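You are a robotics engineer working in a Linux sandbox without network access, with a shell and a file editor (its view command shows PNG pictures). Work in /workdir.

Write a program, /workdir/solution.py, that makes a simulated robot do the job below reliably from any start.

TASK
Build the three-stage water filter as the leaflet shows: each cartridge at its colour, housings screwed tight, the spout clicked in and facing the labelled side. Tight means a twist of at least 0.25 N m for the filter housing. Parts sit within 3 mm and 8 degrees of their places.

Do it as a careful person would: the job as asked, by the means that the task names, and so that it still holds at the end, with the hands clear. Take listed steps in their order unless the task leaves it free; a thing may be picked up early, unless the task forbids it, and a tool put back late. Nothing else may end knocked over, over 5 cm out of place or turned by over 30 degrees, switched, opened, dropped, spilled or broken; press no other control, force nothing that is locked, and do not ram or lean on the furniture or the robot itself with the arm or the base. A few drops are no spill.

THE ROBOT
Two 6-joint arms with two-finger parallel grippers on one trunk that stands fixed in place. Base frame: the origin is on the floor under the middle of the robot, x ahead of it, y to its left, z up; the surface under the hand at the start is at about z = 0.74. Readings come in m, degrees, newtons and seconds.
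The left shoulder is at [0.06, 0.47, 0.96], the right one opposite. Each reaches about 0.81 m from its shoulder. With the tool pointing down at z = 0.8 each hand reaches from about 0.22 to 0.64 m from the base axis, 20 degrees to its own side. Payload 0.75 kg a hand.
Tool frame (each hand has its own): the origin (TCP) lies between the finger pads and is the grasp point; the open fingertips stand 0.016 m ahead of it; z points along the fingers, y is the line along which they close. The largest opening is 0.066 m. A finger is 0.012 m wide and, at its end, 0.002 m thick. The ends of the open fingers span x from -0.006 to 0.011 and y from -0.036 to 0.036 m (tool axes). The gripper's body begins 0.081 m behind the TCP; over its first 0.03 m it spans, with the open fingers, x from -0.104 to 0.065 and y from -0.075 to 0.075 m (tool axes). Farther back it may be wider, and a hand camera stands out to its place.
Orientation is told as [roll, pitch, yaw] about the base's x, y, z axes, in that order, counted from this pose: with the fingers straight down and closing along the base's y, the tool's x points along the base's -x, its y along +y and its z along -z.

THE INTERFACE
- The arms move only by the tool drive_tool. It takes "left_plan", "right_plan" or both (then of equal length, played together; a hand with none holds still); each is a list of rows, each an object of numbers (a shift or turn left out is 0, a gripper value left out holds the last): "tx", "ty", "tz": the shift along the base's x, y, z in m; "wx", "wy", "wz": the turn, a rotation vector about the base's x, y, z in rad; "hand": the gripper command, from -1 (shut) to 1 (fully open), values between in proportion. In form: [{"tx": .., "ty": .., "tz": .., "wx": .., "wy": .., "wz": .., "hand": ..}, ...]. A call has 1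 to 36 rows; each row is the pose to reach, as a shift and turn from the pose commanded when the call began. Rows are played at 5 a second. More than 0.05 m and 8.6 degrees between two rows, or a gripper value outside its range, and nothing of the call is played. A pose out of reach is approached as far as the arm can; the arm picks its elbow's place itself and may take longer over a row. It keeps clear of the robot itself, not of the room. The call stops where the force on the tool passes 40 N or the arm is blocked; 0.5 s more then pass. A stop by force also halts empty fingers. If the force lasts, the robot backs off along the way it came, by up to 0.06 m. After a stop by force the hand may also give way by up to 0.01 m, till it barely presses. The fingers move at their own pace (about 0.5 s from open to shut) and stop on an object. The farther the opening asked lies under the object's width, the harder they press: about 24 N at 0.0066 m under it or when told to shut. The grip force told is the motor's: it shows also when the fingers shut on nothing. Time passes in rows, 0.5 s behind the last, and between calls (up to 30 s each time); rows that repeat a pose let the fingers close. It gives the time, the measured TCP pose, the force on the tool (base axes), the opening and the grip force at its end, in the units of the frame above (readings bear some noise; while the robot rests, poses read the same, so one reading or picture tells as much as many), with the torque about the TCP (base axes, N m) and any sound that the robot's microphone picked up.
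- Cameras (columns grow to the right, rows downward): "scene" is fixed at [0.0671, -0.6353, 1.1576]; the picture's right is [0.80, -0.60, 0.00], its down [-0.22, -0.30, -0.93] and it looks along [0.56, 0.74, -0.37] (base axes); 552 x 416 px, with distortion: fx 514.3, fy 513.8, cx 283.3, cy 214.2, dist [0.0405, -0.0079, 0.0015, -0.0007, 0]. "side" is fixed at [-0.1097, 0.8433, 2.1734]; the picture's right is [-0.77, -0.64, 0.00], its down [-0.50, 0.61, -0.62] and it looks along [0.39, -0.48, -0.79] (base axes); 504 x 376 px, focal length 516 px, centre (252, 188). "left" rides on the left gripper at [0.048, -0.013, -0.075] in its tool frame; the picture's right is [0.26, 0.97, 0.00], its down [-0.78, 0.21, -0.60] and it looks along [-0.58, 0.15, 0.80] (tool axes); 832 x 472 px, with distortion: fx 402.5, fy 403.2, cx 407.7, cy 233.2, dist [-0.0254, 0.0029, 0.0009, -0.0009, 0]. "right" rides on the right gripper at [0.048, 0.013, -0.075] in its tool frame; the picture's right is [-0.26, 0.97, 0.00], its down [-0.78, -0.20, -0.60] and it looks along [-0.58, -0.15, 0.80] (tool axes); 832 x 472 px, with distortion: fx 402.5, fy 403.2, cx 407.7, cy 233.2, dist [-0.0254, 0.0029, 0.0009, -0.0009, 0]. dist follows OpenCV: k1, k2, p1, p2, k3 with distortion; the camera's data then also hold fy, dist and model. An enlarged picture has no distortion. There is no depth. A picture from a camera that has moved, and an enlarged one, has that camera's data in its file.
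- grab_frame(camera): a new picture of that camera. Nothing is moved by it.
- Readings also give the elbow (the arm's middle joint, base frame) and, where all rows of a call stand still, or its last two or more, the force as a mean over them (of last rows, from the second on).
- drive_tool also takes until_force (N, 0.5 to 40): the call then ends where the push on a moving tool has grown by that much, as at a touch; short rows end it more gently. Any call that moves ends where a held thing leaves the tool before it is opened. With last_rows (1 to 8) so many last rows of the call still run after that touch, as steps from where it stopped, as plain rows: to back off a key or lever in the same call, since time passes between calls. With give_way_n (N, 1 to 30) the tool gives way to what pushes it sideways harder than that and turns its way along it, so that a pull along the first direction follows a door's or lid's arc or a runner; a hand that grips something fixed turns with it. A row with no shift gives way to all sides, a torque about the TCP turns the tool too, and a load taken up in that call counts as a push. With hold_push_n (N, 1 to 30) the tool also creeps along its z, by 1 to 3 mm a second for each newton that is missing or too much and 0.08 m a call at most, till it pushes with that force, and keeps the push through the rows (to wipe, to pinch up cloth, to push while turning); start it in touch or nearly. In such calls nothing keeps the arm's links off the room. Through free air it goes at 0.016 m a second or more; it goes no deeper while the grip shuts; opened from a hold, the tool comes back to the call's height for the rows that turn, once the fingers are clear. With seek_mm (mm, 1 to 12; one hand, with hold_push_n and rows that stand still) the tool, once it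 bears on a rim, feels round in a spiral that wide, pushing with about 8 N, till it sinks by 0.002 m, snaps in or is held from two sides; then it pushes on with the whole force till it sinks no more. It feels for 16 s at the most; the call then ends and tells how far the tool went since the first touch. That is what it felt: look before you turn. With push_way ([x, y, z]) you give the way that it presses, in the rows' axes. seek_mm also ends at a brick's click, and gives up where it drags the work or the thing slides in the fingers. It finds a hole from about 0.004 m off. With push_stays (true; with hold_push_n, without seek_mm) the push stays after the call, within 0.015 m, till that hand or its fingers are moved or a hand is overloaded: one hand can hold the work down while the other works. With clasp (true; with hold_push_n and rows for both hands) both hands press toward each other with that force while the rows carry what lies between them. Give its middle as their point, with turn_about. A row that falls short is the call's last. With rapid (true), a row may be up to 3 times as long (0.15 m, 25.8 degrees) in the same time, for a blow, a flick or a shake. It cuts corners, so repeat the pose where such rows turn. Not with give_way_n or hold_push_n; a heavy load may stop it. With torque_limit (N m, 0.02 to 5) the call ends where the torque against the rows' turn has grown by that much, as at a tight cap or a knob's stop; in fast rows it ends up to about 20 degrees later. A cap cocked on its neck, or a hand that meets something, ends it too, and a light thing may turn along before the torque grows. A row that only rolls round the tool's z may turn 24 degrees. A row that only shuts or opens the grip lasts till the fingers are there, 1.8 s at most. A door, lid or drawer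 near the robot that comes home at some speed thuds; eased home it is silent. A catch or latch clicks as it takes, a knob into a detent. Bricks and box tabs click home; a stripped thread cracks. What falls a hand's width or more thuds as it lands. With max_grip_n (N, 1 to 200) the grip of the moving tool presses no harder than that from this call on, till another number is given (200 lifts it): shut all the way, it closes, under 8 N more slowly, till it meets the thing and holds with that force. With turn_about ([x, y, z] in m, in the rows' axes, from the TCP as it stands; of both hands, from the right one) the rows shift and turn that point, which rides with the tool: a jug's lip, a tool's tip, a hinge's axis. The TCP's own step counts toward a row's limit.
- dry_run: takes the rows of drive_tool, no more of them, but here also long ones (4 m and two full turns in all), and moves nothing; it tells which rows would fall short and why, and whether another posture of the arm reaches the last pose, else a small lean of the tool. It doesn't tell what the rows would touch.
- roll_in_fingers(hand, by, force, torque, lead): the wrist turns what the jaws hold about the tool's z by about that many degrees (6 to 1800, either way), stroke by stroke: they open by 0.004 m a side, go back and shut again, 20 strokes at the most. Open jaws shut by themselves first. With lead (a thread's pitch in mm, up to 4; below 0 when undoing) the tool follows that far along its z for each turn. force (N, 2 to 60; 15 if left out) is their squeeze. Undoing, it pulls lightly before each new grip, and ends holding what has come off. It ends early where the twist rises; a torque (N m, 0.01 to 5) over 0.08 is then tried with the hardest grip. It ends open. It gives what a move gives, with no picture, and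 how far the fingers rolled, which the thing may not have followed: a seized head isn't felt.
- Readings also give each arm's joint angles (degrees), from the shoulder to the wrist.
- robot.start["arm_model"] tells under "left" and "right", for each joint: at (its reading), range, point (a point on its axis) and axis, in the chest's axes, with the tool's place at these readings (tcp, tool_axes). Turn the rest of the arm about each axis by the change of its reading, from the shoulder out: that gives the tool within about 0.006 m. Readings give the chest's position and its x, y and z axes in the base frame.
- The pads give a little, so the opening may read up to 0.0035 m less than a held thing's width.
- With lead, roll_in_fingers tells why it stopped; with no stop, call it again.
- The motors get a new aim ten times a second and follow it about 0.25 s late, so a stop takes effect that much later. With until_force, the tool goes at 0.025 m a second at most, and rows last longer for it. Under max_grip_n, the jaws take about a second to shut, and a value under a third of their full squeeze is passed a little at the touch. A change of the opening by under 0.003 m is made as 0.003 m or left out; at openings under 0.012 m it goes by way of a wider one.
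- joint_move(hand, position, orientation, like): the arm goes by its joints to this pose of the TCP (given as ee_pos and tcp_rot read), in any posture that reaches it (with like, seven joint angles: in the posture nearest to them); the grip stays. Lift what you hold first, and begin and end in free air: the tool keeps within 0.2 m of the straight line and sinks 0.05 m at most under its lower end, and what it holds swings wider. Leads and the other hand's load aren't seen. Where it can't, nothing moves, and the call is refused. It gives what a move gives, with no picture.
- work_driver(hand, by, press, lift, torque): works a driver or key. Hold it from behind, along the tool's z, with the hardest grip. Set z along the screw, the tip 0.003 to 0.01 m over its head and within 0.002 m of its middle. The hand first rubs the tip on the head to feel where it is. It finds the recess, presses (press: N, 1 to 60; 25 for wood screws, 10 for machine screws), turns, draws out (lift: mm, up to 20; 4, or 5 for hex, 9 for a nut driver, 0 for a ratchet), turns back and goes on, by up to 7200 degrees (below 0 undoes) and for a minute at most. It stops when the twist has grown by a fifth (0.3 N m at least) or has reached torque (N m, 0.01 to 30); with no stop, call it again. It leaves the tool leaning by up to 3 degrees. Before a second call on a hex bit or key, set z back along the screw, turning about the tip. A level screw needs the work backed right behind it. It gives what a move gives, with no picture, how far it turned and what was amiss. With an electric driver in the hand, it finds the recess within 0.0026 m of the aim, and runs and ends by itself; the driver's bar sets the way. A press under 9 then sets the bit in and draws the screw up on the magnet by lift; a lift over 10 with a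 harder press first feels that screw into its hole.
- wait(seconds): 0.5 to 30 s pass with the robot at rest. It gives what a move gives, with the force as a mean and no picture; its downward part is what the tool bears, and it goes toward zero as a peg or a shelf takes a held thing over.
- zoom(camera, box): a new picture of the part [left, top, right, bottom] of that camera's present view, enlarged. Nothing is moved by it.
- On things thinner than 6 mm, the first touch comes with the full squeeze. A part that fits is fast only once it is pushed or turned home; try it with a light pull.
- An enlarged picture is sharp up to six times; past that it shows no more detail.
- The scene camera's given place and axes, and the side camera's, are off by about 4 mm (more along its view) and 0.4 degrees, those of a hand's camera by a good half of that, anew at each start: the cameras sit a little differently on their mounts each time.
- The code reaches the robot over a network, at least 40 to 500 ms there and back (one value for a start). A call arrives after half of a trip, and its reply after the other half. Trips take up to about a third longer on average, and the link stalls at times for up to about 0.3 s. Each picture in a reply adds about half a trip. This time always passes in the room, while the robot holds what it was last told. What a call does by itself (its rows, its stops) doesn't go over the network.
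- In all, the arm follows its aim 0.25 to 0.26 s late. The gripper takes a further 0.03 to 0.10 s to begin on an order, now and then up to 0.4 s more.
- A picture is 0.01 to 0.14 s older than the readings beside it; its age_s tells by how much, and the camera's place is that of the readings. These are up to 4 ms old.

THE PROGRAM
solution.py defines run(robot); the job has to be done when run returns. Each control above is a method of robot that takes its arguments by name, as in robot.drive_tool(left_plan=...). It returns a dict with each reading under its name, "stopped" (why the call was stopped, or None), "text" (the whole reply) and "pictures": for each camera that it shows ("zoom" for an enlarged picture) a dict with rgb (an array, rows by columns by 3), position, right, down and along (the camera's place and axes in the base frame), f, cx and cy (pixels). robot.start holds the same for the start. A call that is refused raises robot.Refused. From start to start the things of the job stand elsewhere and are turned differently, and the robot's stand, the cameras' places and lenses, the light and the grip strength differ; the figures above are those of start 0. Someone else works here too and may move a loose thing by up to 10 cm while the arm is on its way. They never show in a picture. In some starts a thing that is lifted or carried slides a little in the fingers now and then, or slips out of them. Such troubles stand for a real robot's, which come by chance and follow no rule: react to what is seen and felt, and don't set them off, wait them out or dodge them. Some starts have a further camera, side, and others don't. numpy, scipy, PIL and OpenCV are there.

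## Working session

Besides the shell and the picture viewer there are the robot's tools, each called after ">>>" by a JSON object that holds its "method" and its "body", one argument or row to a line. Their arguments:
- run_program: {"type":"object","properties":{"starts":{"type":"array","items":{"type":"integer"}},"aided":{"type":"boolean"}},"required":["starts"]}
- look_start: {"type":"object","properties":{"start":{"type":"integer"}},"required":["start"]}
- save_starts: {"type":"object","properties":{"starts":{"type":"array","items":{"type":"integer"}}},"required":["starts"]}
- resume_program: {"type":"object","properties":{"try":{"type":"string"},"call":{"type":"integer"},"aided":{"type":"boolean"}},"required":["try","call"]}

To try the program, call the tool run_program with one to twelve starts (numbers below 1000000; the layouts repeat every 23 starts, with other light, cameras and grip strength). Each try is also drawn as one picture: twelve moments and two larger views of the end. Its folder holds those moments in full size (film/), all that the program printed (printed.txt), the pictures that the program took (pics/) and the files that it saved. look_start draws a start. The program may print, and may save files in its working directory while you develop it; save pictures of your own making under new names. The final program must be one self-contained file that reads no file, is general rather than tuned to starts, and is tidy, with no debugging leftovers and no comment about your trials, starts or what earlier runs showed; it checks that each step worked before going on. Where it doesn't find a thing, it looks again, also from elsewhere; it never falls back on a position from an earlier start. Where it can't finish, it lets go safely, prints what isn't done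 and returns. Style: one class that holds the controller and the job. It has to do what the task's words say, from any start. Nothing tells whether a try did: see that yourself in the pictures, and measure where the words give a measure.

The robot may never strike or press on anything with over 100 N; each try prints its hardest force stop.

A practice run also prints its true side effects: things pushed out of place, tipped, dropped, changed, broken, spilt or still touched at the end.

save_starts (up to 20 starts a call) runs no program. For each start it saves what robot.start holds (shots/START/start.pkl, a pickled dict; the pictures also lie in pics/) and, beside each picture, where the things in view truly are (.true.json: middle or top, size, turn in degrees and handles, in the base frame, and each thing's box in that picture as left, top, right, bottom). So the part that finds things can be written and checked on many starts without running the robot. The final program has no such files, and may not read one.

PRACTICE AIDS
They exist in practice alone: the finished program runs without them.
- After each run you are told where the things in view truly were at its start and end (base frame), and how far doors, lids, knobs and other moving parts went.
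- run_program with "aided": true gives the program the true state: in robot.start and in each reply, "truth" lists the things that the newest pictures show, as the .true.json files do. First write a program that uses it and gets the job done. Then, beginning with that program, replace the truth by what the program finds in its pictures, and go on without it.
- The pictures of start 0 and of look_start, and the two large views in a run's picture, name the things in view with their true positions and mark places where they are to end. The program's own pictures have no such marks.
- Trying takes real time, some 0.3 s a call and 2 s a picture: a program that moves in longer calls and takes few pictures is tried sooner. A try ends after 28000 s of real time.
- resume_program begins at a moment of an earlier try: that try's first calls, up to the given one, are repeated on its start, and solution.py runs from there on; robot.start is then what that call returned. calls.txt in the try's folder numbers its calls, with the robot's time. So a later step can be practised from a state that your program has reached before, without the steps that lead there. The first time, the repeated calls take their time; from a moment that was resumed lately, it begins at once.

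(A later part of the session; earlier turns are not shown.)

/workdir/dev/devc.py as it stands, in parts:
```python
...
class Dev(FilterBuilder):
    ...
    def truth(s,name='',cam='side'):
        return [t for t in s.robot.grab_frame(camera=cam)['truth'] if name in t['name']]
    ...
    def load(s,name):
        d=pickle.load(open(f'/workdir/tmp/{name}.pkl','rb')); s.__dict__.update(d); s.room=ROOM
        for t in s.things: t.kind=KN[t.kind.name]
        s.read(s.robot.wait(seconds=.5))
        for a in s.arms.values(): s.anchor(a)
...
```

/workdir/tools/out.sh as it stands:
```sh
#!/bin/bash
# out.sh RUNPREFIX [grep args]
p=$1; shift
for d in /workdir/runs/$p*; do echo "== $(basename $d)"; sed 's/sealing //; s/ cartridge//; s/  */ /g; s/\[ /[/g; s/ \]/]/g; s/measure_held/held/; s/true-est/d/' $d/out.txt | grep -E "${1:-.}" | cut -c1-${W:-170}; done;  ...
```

```bash
cd /workdir; cat dev/off.py tmp/drag.py tools/recs.py tools/calls.py tools/truth.py tools/mont.py; nproc; free -g
```

```text
import sys; sys.path[:0]=['/workdir/dev','/workdir/tools']
from devc import *
import glob, json
from mont import mont
def loadpic(f):
    p=json.load(open(f[:-4]+'.json')); p={k:(np.array(v,float) if isinstance(v,list) else v) for k,v in p.items()}; p['rgb']=cv2.imread(f)[:,:,::-1].copy(); return p
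class Run:
    def __init__(s,name):
        s.name=name; s.dir='/workdir/runs/'+name; s.__dict__.update(pickle.load(open(s.dir+'/log.pkl','rb')))
        F=sorted((f for f in glob.glob(s.dir+'/pics/*.png') if '/000_' not in f),key=lambda f:int(f.split('/')[-1].split('_')[0]))
        N=[e['n'] for e in s.log if e['call'] in('grab_frame','zoom')]; s.files=dict(zip(N,F[len(F)-len(N):])); s.m={m['n']:m for m in s.meta if m['n']}
    def view(s,n,final=False):
        m=s.m[n]; p=loadpic(s.files[n]); err=s.errors[m['hand']] if final else m['errors']
        K=np.array([[p["f"],0,p["cx"]],[0,p.get("fy",p["f"]),p["cy"]],[0,0,1]]); rgb=p['rgb']
        if 'dist' in p: rgb=cv2.remap(rgb,*cv2.initUndistortRectifyMap(K,p['dist'],None,K,rgb.shape[1::-1],cv2.CV_32FC1),cv2.INTER_CUBIC,borderMode=cv2.BORDER_REPLICATE)
        v=Record(n=n,arm=Record(hand=m['hand'],errors=err),q=m['q'],camera=true_camera(m['hand'],m['q'],err),tool=true_tool(m['hand'],m['q'],err),rgb=rgb,focus=K.diagonal()[:2],centre=K[:2,2],m=m)
        v.free=free_of_fingers(v,v.tool,m['width']); return v
    def survey(s): return [s.view(n,True) for n,m in s.m.items() if m['tag']=='explore' and not m['zoom']]
    def things(s):
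        d={}
        for m in s.meta:
            if m['tag'] in('start','explore'):
                for t in m['truth'] or []:
                    if known(t): d[t['name'],tuple(np.round(np.array(t['centre'])/.02))]=t
        return [Record(kind=k,pose=T) for k,T in map(true_thing,d.values())]
def patch(v,centre,size,pts=(),out=260,label='',cols=None):
    u=project(v,np.array([centre]))[0]; r=size/2*v.focus[0]/apply(inverse(v.camera),centre)[2]; k=out/(2*r)
    M=np.array([[k,0,out/2-k*u[0]],[0,k,out/2-k*u[1]]]); im=cv2.warpAffine(np.ascontiguousarray(v.rgb[...,::-1]),M,(out,out),flags=cv2.INTER_CUBIC)
    for i,p in enumerate(np.reshape(pts,(-1,2))): cv2.circle(im,tuple(np.round(M@[*p,1]).astype(int).clip(-9999,9999).tolist()),1,(0,255,0) if cols is None else cols[i],-1)
    cv2.putText(im,label,(2,12),0,.4,(0,0,0),3); cv2.putText(im,label,(2,12),0,.4,(0,255,255),1); return im
def sheet(ims,cols,out='/workdir/tmp/a.png'):
    ims=list(ims); ims+=[ims[0]*0]*(-len(ims)%cols); cv2.imwrite(out,np.vstack([np.hstack(ims[i:i+cols]) for i in range(0,len(ims),cols)]))
def oldviews(run,only=None):
    import kin
    out={}
    for p in kin.runpics('/workdir/runs/'+run):
        h=p['cam']; k=int(p['file'].split('/')[-1][:3])
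        if h not in SIDE or (only and k not in only): continue
        R=Run.__new__(Run); n=p['e']['note'][h]; R.m={k:dict(hand=h,q=n['q'],errors=n['err'],width=n['width'])}; R.files={k:p['file']}; out[k]=R.view(k)
    np.set_printoptions(precision=2); return out
def overlay(v,kind,T,centre,size,out=400,label='',screens=(),edges=None):
    pts,px,nr,ok=outline(kind.edges if edges is None else edges,T,v); ok&=shown(v,pts)&~hidden(placed(kind.solids,T)+list(screens),pts,v.camera[:3,3])
    return patch(v,apply(T,centre),size,px[ok],out,label)
import sys; sys.path[:0]=['/workdir/dev','/workdir/tools']
from devc import *
from truth import truth
for st in range(20):
    c=FilterBuilder(Record(start=pickle.load(open(f'/workdir/shots/{st}/start.pkl','rb')))); c.room=ROOM
    for a in c.arms.values(): a.q=c.posture(a,pose(tool_axes(0,0),[0.3,0.48*SIDE[a.hand],1.02]))
    tr=truth(st)
    for t in tr:
        th=c.add(*true_thing(t))
        if th.kind is BASE: c.base=th
    names=[t['name'] for t in tr]
    if 'cartridge tray' not in names:
        r=[t for t in tr if 'ring' in t['name'] or 'cartridge' in t['name']]; c.add(TRAY,flat_pose([*np.mean([t['centre'] for t in r],0)[:2],r[0]['yaw']*DEG+np.pi/2]))
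    if 'housing tray' not in names:
        t=[t for t in tr if 'spout' in t['name']][0]; c.add(TRAY,flat_pose([*t['centre'][:2],t['yaw']*DEG+np.pi/2])@pose(place=[0,.055,0]))
    out=[]; t0=time.time()
    for k in range(8):
        p=flat_place(c.base.pose)
        if overreach(p)<0: break
        try: arm,T,pull=c.plan_slide()
        except RuntimeError as e: out.append(str(e)); break
        n=apply(inverse(c.base.pose)@T,FINGERTIP)[0]
        for i in range(20):
            lever=n*rot(Z,p[2])[:2,0]; d=pull[:2]/20; sw=(lever[0]*d[1]-lever[1]*d[0])/(.11**2+n*n)
            p=np.r_[p[:2]+lever+d-n*rot(Z,p[2]+sw)[:2,0],p[2]+sw]
        c.base.pose=flat_pose(p); out.append('%s n%.0f %.0f@%.0f l%.0f'%(arm.hand[0],n*1000,norm(pull)*1000,bearing(pull)/DEG,180-tilt(T)/DEG))
    print(st,p*[1000,1000,1/DEG],'over %.0f'%(overreach(p)*1000),out,'%.1fs'%(time.time()-t0))
"""recs.py RUN n [n...]: overlays of the recognitions that ended at these calls"""
import sys; sys.path.insert(0,'/workdir/dev')
from off import *
def draw(v,kind,T,out=420,label='',screens=()):
    pts,px,nr,ok=outline(kind.edges,T,v); ok&=shown(v,pts)&~hidden(placed(kind.solids,T)+list(screens),pts,v.camera[:3,3])
    size=np.array(v.free.shape[::-1]); P=px.clip(0,size); c=(P.min(0)+P.max(0))/2; k=out/(np.ptp(P,axis=0).max()*1.12+20)
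    M=np.array([[k,0,out/2-k*c[0]],[0,k,out/2-k*c[1]]]); im=cv2.warpAffine(np.ascontiguousarray(v.rgb[...,::-1]),M,(out,out),flags=cv2.INTER_CUBIC)
    for p in px[ok]: cv2.circle(im,tuple(np.round(M@[*p,1]).astype(int).clip(-9999,9999).tolist()),1,(0,255,0),-1)
    cv2.putText(im,label,(2,12),0,.4,(0,0,0),3); cv2.putText(im,label,(2,12),0,.4,(0,255,255),1); return im
if __name__=='__main__':
    R=Run(sys.argv[1]); ims=[]; out=int(sys.argv[2])
    for r in R.recs:
        if str(r['n'][-1]) in sys.argv[3:]:
            for n in r['n']: ims.append(draw(R.view(n),KN[r['kind']],r['pose'] if r['ok'] else r['guesses'][0],out,f"{n} {r['by']} {'' if r['ok'] else 'FAIL'}"))
    sheet(ims,min(len(ims),1300//out))
import sys,pickle,numpy as np
np.set_printoptions(precision=1,suppress=True,linewidth=220)
L=pickle.load(open(f'/workdir/runs/{sys.argv[1]}/log.pkl','rb'))['log']; a,b=int(sys.argv[2]),int(sys.argv[3])
for e in L:
    if a<=e['n']<=b:
        r,kw=e['r'],e['kw']; h='left' if 'left' in (kw.get('hand'),kw.get('camera')) or 'left_plan' in kw else 'right'
        if 't' not in r: print(e['n'],e['call'],kw); continue
        p=kw.get(h+'_plan',[]); ex={k:v for k,v in r.items() if not k.startswith(('left_','right_','chest')) and k not in('t','text','truth') and 'allow a turn' not in k and v}
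        print(e['n'],e['call'][:5],h[0],len(p),np.array([p[-1][k]*1000 for k in('tx','ty','tz')]) if p else '',{k:v for k,v in kw.items() if 'plan' not in k} if p else '',r['t'],np.array(r[h+'_ee_pos'])*1000,'w',round(r[h+'_width']*1000,1),r[h+'_finger_force'],'F',r[h+'_contact_force'],r[h+'_ft_torque'],np.delete(r[h+'_joint angles'],2),ex or '')
import json,glob,pickle
def truth(s):
    d={}
    for f in glob.glob(f'/workdir/shots/{s}/pics/*.true.json'):
        for t in json.load(open(f))['things']:
            d[(t['name'],tuple(t['centre']))]=t
    return sorted(d.values(),key=lambda t:t['name'])
if __name__=='__main__':
  for s in range(20):
    st=pickle.load(open(f'/workdir/shots/{s}/start.pkl','rb'))
    print(s, list(st['pictures']), st['pictures']['scene']['position'])
    print('   '+'; '.join(f"{t['name'].replace('filter ','').replace('cartridge','c').replace('sealing ','')} {t['centre'][0]:.2f},{t['centre'][1]:.2f}"+(f" y{t['yaw']:.0f}" if t['tilt']>5 or t['name'].split()[-1] in('base','tray','spout') else '')+(f" T{t['tilt']}" if t['tilt']>5 else '') for t in truth(s)))
import sys, cv2, numpy as np
def mont(files, out, cols=2, w=None, label=True):
    ims=[cv2.imread(f) if isinstance(f,str) else f for f in files]
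    if w: ims=[cv2.resize(i,(w,int(i.shape[0]*w/i.shape[1])),interpolation=cv2.INTER_AREA if w<i.shape[1] else cv2.INTER_CUBIC) for i in ims]
    H=max(i.shape[0] for i in ims); W=max(i.shape[1] for i in ims)
    rows=(len(ims)+cols-1)//cols
    M=np.zeros((rows*H,cols*W,3),np.uint8)
    for k,i in enumerate(ims):
        r,c=divmod(k,cols); M[r*H:r*H+i.shape[0],c*W:c*W+i.shape[1]]=i
        if label and isinstance(files[k],str):
            p=files[k].split('/')
            t=(p[-3]+'/' if len(p)>2 else '')+p[-1][:-4]
            cv2.putText(M,t,(c*W+3,r*H+14),0,0.45,(0,0,0),3);cv2.putText(M,t,(c*W+3,r*H+14),0,0.45,(0,255,255),1)
    cv2.imwrite(out,M)
if __name__=='__main__':
    mont(sys.argv[4:],sys.argv[1],int(sys.argv[2]),int(sys.argv[3]) or None)
2
               total        used        free      shared  buff/cache   available
Mem:               3           0           3           0           0           3
Swap:              0           0           0
```

View /workdir/start0/pics/000_scene.png

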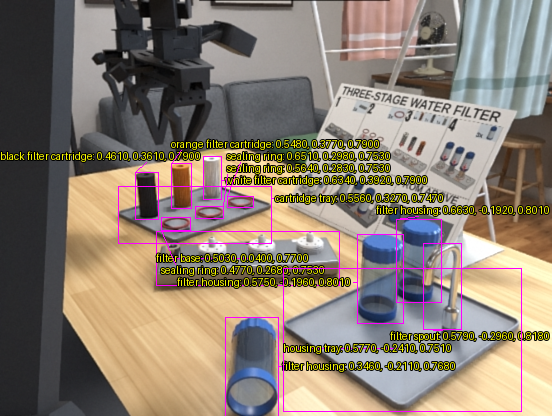

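```bash
cd /workdir && cat > tmp/ly.py <<'E'
import sys; sys.path[:0]=['/workdir/dev','/workdir/tools']
from devc import *
from truth import truth
for st in range(20):
    tr=truth(st)
    print(st,[(t['name'][7:10],t['centre'],round(t['yaw'])) for t in tr if t['tilt']>5],[(t['name'][:9],np.round(t['centre'][:2],2).tolist(),round(t['yaw'])) for t in tr if t['name'] in('filter base','housing tray')])
E
python3 tmp/ly.py; sed -i 's/FilterBuilder(Record(start=/FilterBuilder(Record(Refused=KeyError,start=/' tmp/drag.py; python3 tmp/drag.py
```

```text
0 [('hou', [0.346, -0.211, 0.768], -125)] [('filter ba', [0.5, 0.04], 151), ('housing t', [0.58, -0.24], -87)]
1 [('hou', [0.465, -0.304, 0.772], 87)] [('filter ba', [0.52, 0.01], -13)]
2 [('hou', [0.474, -0.239, 0.772], -103)] [('filter ba', [0.56, 0.04], 94), ('housing t', [0.57, -0.27], -93)]
3 [('hou', [0.402, -0.327, 0.768], 83)] [('filter ba', [0.52, -0.02], 179), ('housing t', [0.58, -0.36], -94)]
4 [] [('filter ba', [0.48, -0.0], -146)]
5 [('hou', [0.399, -0.311, 0.768], 97)] [('filter ba', [0.48, -0.08], 11)]
6 [('hou', [0.471, -0.286, 0.772], 84)] [('filter ba', [0.52, 0.08], -9)]
7 [('hou', [0.492, -0.257, 0.772], 2)] [('filter ba', [0.6, 0.04], 71), ('housing t', [0.54, -0.28], -98)]
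8 [] [('filter ba', [0.5, 0.02], -57), ('housing t', [0.56, -0.32], -100)]
9 [('hou', [0.451, -0.342, 0.772], 90)] [('filter ba', [0.53, -0.05], 63)]
10 [('hou', [0.397, -0.309, 0.768], -101)] [('filter ba', [0.52, -0.04], -112), ('housing t', [0.58, -0.34], -88)]
11 [('hou', [0.447, -0.251, 0.772], -93)] [('filter ba', [0.52, 0.04], -41)]
12 [('hou', [0.481, -0.22, 0.772], -115)] [('filter ba', [0.56, 0.07], 152), ('housing t', [0.57, -0.25], -97)]
13 [] [('filter ba', [0.57, 0.04], -113)]
14 [('hou', [0.395, -0.257, 0.768], -97)] [('filter ba', [0.48, 0.03], -166), ('housing t', [0.58, -0.27], -90)]
15 [('hou', [0.455, -0.382, 0.772], 114)] [('filter ba', [0.49, -0.0], 32)]
16 [('hou', [0.394, -0.198, 0.768], -105)] [('filter ba', [0.54, 0.1], 28)]
17 [] [('filter ba', [0.5, -0.02], -34), ('housing t', [0.56, -0.32], -88)]
18 [('hou', [0.469, -0.346, 0.772], -72)] [('filter ba', [0.49, 0.02], -116), ('housing t', [0.56, -0.33], -91)]
19 [('hou', [0.496, -0.321, 0.772], -109)] [('filter ba', [0.53, 0.03], -5)]
0 [ 342.59    7.25 -122.86] over -12 ['r n60 40@-160 l40', 'r n60 80@-140 l40', 'r n60 80@-120 l0', 'l n60 20@-80 l30', 'l n-108 100@100 l50', 'l n-108 80@140 l10'] 2.2s
1 [342.02  30.76 -70.36] over -18 ['l n-108 100@100 l0', 'l n60 100@180 l40', 'r n60 100@-140 l40'] 1.5s
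2 [355.34 -15.04 145.43] over -5 ['r n-108 20@-120 l40', 'l n60 100@180 l40', 'l n60 100@-160 l0', 'r n60 60@-160 l20', 'l n-24 20@-20 l20', 'r n-108 20@180 l10', 'r n-108 20@80 l10', 'r n-24 20@-100 l0'] 2.4s
3 [364.07 -15.25 144.29] over -1 ['l n60 80@100 l40', 'l n-24 100@160 l40', 'r n-24 100@-100 l50', 'r n-108 40@-160 l20'] 1.5s
4 [ 341.83  -46.44 -105.96] over -23 ['l n-108 100@180 l40', 'l n-108 100@180 l10'] 0.8s
5 [367.68 -39.43 -44.14] over -22 ['r n60 100@-120 l40', 'r n-108 100@120 l0', 'r n-108 80@80 l0'] 1.6s
6 [322.23  30.04 -72.9 ] over -29 ['l n-108 100@140 l0', 'l n60 100@-80 l40', 'r n60 100@-160 l30', 'r n60 80@180 l10'] 1.8s
7 [361.03 -15.06 143.52] over -3 ['l n60 60@180 l40', 'l n60 80@160 l30', 'l n60 100@-160 l0', 'r n60 100@-140 l40'] 1.2s
8 [332.01 -36.82 -67.87] over -29 ['r n-24 100@-160 l40', 'r n60 100@-160 l10'] 1.0s
9 [261.3  -63.2   89.11] over -1 ['r n-24 80@180 l30', 'r n60 100@-160 l40', 'r n-24 20@180 l0', 'l n60 100@160 l20', 'l n60 20@100 l0', 'r n-108 20@-80 l0', 'r n-24 20@180 l0'] 3.6s
10 [339.01 -58.03 -82.51] over -21 ['l n-108 100@180 l40', 'r n60 100@180 l0', 'l n-108 100@180 l0'] 1.1s
11 [330.88  15.85 -68.55] over -35 ['l n-24 80@160 l30', 'l n60 100@180 l30', 'r n60 80@-120 l20'] 1.5s
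12 [ 349.66  -56.74 -105.88] over -25 ['l n60 100@180 l10', 'l n60 100@-160 l0', 'l n-108 100@80 l20', 'l n60 100@-80 l0', 'l n-108 100@160 l0', 'r n60 100@-80 l0'] 2.6s
13 [328.74  15.63 -85.82] over -27 ['l n-24 100@180 l40', 'l n-24 100@180 l20', 'r n-24 60@-160 l30'] 1.1s
14 [ 327.64   -2.   -109.47] over -28 ['r n60 100@-120 l30', 'l n-108 80@160 l40', 'l n-108 100@140 l10'] 1.3s
15 [373.37 -38.24 -43.34] over -18 ['l n-108 100@160 l40', 'r n-108 100@80 l30', 'r n60 100@-100 l40', 'r n60 60@-160 l20'] 1.7s
16 [331.79  29.67 -61.64] over -17 ['l n-108 80@140 l0', 'l n-108 100@180 l0', 'l n-108 100@80 l0', 'l n60 100@-100 l10', 'r n60 100@-140 l40'] 2.1s
17 [359.54  -1.35 -64.26] over -20 ['r n60 100@-160 l30', 'r n60 80@160 l0'] 0.7s
18 [ 356.63  -56.45 -104.37] over -23 ['r n-24 100@-160 l50', 'r n-24 60@-140 l20'] 0.8s
19 [360.03 -35.08 -46.82] over -21 ['l n-108 100@160 l0', 'r n60 100@-100 l50', 'r n60 80@-160 l20'] 1.2s
```

```bash
cd /workdir && grep -l tight runs/*/out.txt; for f in $(grep -l tight runs/*/out.txt); do grep -E -A1 "stroke|tight|free|gripped|STOP" $f | cut -c1-230 | tail -40; done
```

```text
runs/024_start8/out.txt
stroke r 406 [ 59.3   0.1 137.2] q6 150 w 55.1 25.5 F [5.1, 6.5, 4.7] tz 0.17
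stroke r 414 [ 59.4   0.  132.7] q6 150 w 54.7 25.6 F [-3.9, -6.3, -0.9] tz 0.17
STOP r 420 [ 60.7  -0.1 131.1] q6 -41 w 54.3 26.0 F [-1.6, -0.9, 0.2] tz -0.38 stopped: stopped in row 19 (right hand): the torque grew by the amount asked; the commanded pose is now the me stopped in row 19 (right hand): the torq
stroke r 421 [ 60.7  -0.1 131.1] q6 -41 w 54.3 25.7 F [4.1, 5.8, 1.2] tz -0.04
free r 424 [ 60.5   0.5 131.9] q6 -15 w 65.9 0.0 F [1.2, 0.2, -0.5] tz 0.14
gripped r 425 [ 60.4  -0.1 131.8] q6 -15 w 54.3 25.8 F [-4.5, -6.8, -1.2] tz 0.2
STOP r 426 [ 60.8  -0.4 131.7] q6 -3 w 54.5 26.3 F [-0.4, 0.5, 0.2] tz -0.47 stopped: stopped in row 9 (right hand): the torque grew by the amount asked; the commanded pose is now the mea stopped in row 9 (right hand): the torque 
tight 0.25 True r 427 [ 60.8  -0.4 131.7] q6 -3 w 54.3 26.4 F [2.0, 5.4, 1.1] tz -0.03
[([0.34, -0.046, 0.832], -73.0)]
free r 431 [ 60.9   0.  132. ] q6 -15 w 65.9 0.0 F [-2.0, -3.9, -1.7] tz 0.1
gripped r 432 [ 60.5  -0.2 132. ] q6 -15 w 55.1 26.1 F [-4.0, -6.0, -0.3] tz 0.12
STOP r 433 [ 60.5  -0.3 132. ] q6 -7 w 54.3 23.6 F [-0.4, 0.0, 0.3] tz -0.2 stopped: stopped in row 6 (right hand): the torque grew by the amount asked; the commanded pose is now the mea stopped in row 6 (right hand): the torque g
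tight 0.3 True r 434 [ 60.5  -0.3 132. ] q6 -7 w 54.3 24.1 F [-2.4, -4.7, -0.2] tz 0.0
[([0.34, -0.046, 0.832], -73.0)]
free r 438 [ 60.1   0.6 132.4] q6 -15 w 65.9 0.0 F [4.2, 6.4, 0.9] tz 0.11
gripped r 439 [ 59.5  -0.1 132.3] q6 -15 w 55.1 26.1 F [-1.5, -1.0, -0.2] tz -0.04
STOP r 440 [ 59.6  -0.  132.3] q6 -13 w 54.9 25.9 F [-1.1, 0.4, 0.7] tz -0.47 stopped: stopped in row 4 (right hand): the torque grew by the amount asked; the commanded pose is now the mea stopped in row 4 (right hand): the torque
tight 0.35 True r 441 [ 59.6  -0.1 132.3] q6 -13 w 54.9 25.6 F [-5.9, -6.9, 0.3] tz -0.16
[([0.34, -0.046, 0.832], -72.0)]
free r 445 [ 58.9   0.6 132.8] q6 -15 w 65.9 0.0 F [-3.3, -5.7, -1.9] tz 0.11
gripped r 446 [ 58.8   0.5 132.9] q6 -15 w 55.1 26.2 F [-3.4, -5.3, -0.3] tz 0.21
STOP r 447 [ 59.2   0.6 132.9] q6 -5 w 54.3 23.7 F [-1.4, -0.2, -0.6] tz -0.47 stopped: stopped in row 7 (right hand): the torque grew by the amount asked; the commanded pose is now the mea stopped in row 7 (right hand): the torqu
tight 0.4 True r 448 [ 59.2   0.5 132.9] q6 -5 w 54.3 23.8 F [-5.3, -6.6, -4.4] tz -0.12
[([0.34, -0.046, 0.832], -73.0)]
```

```bash
cd /workdir && cat > tmp/h.py <<'E'
import pickle,glob,sys
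sys.path.insert(0,'dev')
for f in sorted(glob.glob('runs/02*/log.pkl')):
    L=pickle.load(open(f,'rb'))['log']
    print(f,[(e['n'],e['r']['heard']) for e in L if e['r'].get('heard')], {k for e in L for k in e['r'] if not k.startswith(('left_','right_','chest'))} if '025_start4' in f else '')
E
python3 tmp/h.py; W=200 tools/out.sh 025 'spout|push|^\[' | tail -50
```

```text
runs/020_start4/log.pkl [] 
runs/021_start4/log.pkl [] 
runs/022_start4/log.pkl [] 
runs/023_start4/log.pkl [] 
runs/024_start8/log.pkl [] 
runs/025_start17/log.pkl [(230, 'snap')] 
runs/025_start4/log.pkl [(244, 'snap')] {'1.84 times; it has an f, cx and cy of its own', '1.31 times; it has an f, cx and cy of its own', '2.87 times; it has an f, cx and cy of its own', '1.71 times; it has an f, cx and cy of its own', '1.20 times; it has an f, cx and cy of its own', 'taken', '1.33 times; it has an f, cx and cy of its own', '2.40 times; it has an f, cx and cy of its own', '3.37 times; it has an f, cx and cy of its own', 'truth', '2.32 times; it has an f, cx and cy of its own', '1.92 times; it has an f, cx and cy of its own', '1.62 times; it has an f, cx and cy of its own', '2.41 times; it has an f, cx and cy of its own', '3.61 times; it has an f, cx and cy of its own', '2.69 times; it has an f, cx and cy of its own', '1.81 times; it has an f, cx and cy of its own', '3.42 times; it has an f, cx and cy of its own', '1.51 times; it has an f, cx and cy of its own', '1.69 times; it has an f, cx and cy of its own', '3.39 times; it has an f, cx and cy of its own', '2.47 times; it has an f, cx and cy of its own', '2.16 times; it has an f, cx and cy of its own', '1.60 times; it has an f, cx and cy of its own', '3.52 times; it has an f, cx and cy of its own', '2.55 times; it has an f, cx and cy of its own', '2.89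 times; it has an f, cx and cy of its own', '1.79 times; it has an f, cx and cy of its own', '3.01 times; it has an f, cx and cy of its own', '1.45 times; it has an f, cx and cy of its own', 'stopped', '2.24 times; it has an f, cx and cy of its own', '2.08 times; it has an f, cx and cy of its own', '1.76 times; it has an f, cx and cy of its own', 'text', '1.52 times; it has an f, cx and cy of its own', '2.20 times; it has an f, cx and cy of its own', '1.80 times; it has an f, cx and cy of its own', '3.45 times; it has an f, cx and cy of its own', 't', '3.24 times; it has an f, cx and cy of its own', "right joints allow a turn about the tool's z of", '3.64 times; it has an f, cx and cy of its own', '3.59 times; it has an f, cx and cy of its own', '3.19 times; it has an f, cx and cy of its own', '2.33 times; it has an f, cx and cy of its own', '2.36 times; it has an f, cx and cy of its own', '1.99 times; it has an f, cx and cy of its own', '1.26 times; it has an f, cx and cy of its own', '1.56 times; it has an f, cx and cy of its own', '2.52 times; it has an f, cx and cy of its own', "left joints allow a turn about the tool's z of", '1.37 times; it has an f, cx and cy of its own', '1.54 times; it has an f, cx and cy of its own', '1.38 times; it has an f, cx and cy of its own', 'heard', '2.50 times; it has an f, cx and cy of its own', '1.41 times; it has an f, cx and cy of its own', '2.96 times; it has an f, cx and cy of its own', '1.72 times; it has an f, cx and cy of its own'}
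== 025_start17
 rec 193 inspect spout OK e0.87 c0.69 est [418.5 38.5 78.2] t2.1 d [-0.6 -3.7 -0.2] t2.0
HOLD 193 spout right lean 0 camz 0.00 q [11. 37. 70. -1. 72. 6.] slant 0
 rec 201 held spout OK e0.71 c0.45 est [123.3 -3. 138.1] t0.2 d [-0.6 -0.9 -0.1] t0.0
 rec 211 inspect spout OK e0.86 c0.23 est [123.7 -2.9 106.2] t3.2 d [-0.1 -1.5 -0.2] t3.0
push 5 r 220 [129. -36.5 193.8] q6 100 w 20.3 0.1 F [0.6, 1.9, 7.3] tz 0.06
[([0.374, -0.157, 0.846], -58.0, 3, [0.769, 0.922])]
push 10 r 222 [129. -35.9 193.7] q6 100 w 20.0 0.1 F [0.5, 1.2, 7.0] tz -0.05
[([0.374, -0.157, 0.846], -58.0, 3, [0.77, 0.922])]
push 15 r 224 [129. -35.4 193.8] q6 100 w 20.0 0.1 F [0.4, 0.4, 9.5] tz 0.07
[([0.374, -0.157, 0.846], -58.0, 3, [0.77, 0.922])]
push 20 r 226 [129.3 -36.4 193.] q6 100 w 20.8 1.3 F [-6.5, -4.8, 12.3] tz -0.1
[([0.374, -0.158, 0.845], -58.0, 3, [0.769, 0.922])]
push 25 r 228 [129.2 -36.3 193.] q6 99 w 20.8 1.3 F [-2.4, -1.0, 17.9] tz -0.06
[([0.374, -0.158, 0.845], -58.0, 3, [0.769, 0.922])]
push 30 r 230 [132.9 -31.6 194.3] q6 99 w 20.3 0.1 F [-0.6, 0.0, 21.4] tz 0.02 heard: snap
[([0.377, -0.158, 0.846], -58.0, 0, [0.771, 0.92])]
push 35 r 232 [132.9 -31.6 194.3] q6 99 w 20.3 0.0 F [-3.1, -3.2, 26.4] tz 0.08
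[([0.377, -0.158, 0.846], -58.0, 0, [0.771, 0.92])]
 rec 238 inspect spout OK e0.85 c0.50 est [125.7 -0.5 105.] t0.5 d [-1.3 -0.9 1.] t0.0
== 025_start4
 rec 207 inspect spout OK e0.87 c0.82 est [185.5 356.5 77.7] t2.5 d [0.9 -0.8 0.3] t2.0
HOLD 207 spout right lean 0 camz 0.00 q [17. 39. 66. 2. 72. 14.] slant 0
 rec 217 held spout OK e0.69 c0.24 est [126.3 -1. 138.4] t1.3 d [-0.5 -0.9 0.6] t1.0
 rec 226 inspect spout OK e0.83 c0.27 est [124.3 -3. 105.9] t3.1 d [-0.7 -0.2 0.1] t3.0
push 5 r 234 [122.9 -36.9 193.8] q6 -2 w 20.0 0.2 F [-1.7, -2.8, 4.8] tz 0.04
[([0.267, -0.082, 0.846], -117.0, 3, [0.769, 0.922])]
push 10 r 236 [123.2 -36.2 193.8] q6 -2 w 20.0 0.1 F [-3.3, -4.8, 5.9] tz 0.05
[([0.267, -0.082, 0.846], -117.0, 2, [0.77, 0.922])]
push 15 r 238 [121.3 -36.3 193.5] q6 -2 w 20.0 0.0 F [1.5, 5.4, 11.4] tz -0.03
[([0.267, -0.081, 0.846], -117.0, 3, [0.769, 0.922])]
push 20 r 240 [122.7 -37.1 193.1] q6 -2 w 20.0 0.0 F [-1.9, 1.8, 12.4] tz 0.03
[([0.267, -0.082, 0.845], -117.0, 3, [0.769, 0.922])]
push 25 r 242 [122.6 -37.3 192.8] q6 -2 w 19.8 0.0 F [-2.6, 1.3, 18.0] tz -0.01
[([0.266, -0.081, 0.845], -117.0, 3, [0.769, 0.922])]
push 30 r 244 [123.9 -32.4 193.7] q6 -2 w 20.2 0.3 F [-1.1, -1.0, 23.7] tz 0.15 heard: snap
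[([0.268, -0.083, 0.845], -117.0, 1, [0.77, 0.92])]
push 35 r 246 [124. -32.4 193.5] q6 -2 w 20.0 0.0 F [-1.8, 1.4, 30.4] tz 0.0
[([0.268, -0.083, 0.845], -117.0, 1, [0.77, 0.92])]
 rec 252 inspect spout OK e0.75 c0.16 est [124.8 -0.1 104.3] t2.2 d [-0.3 -0.4 1.7] t0.0
13:15
```

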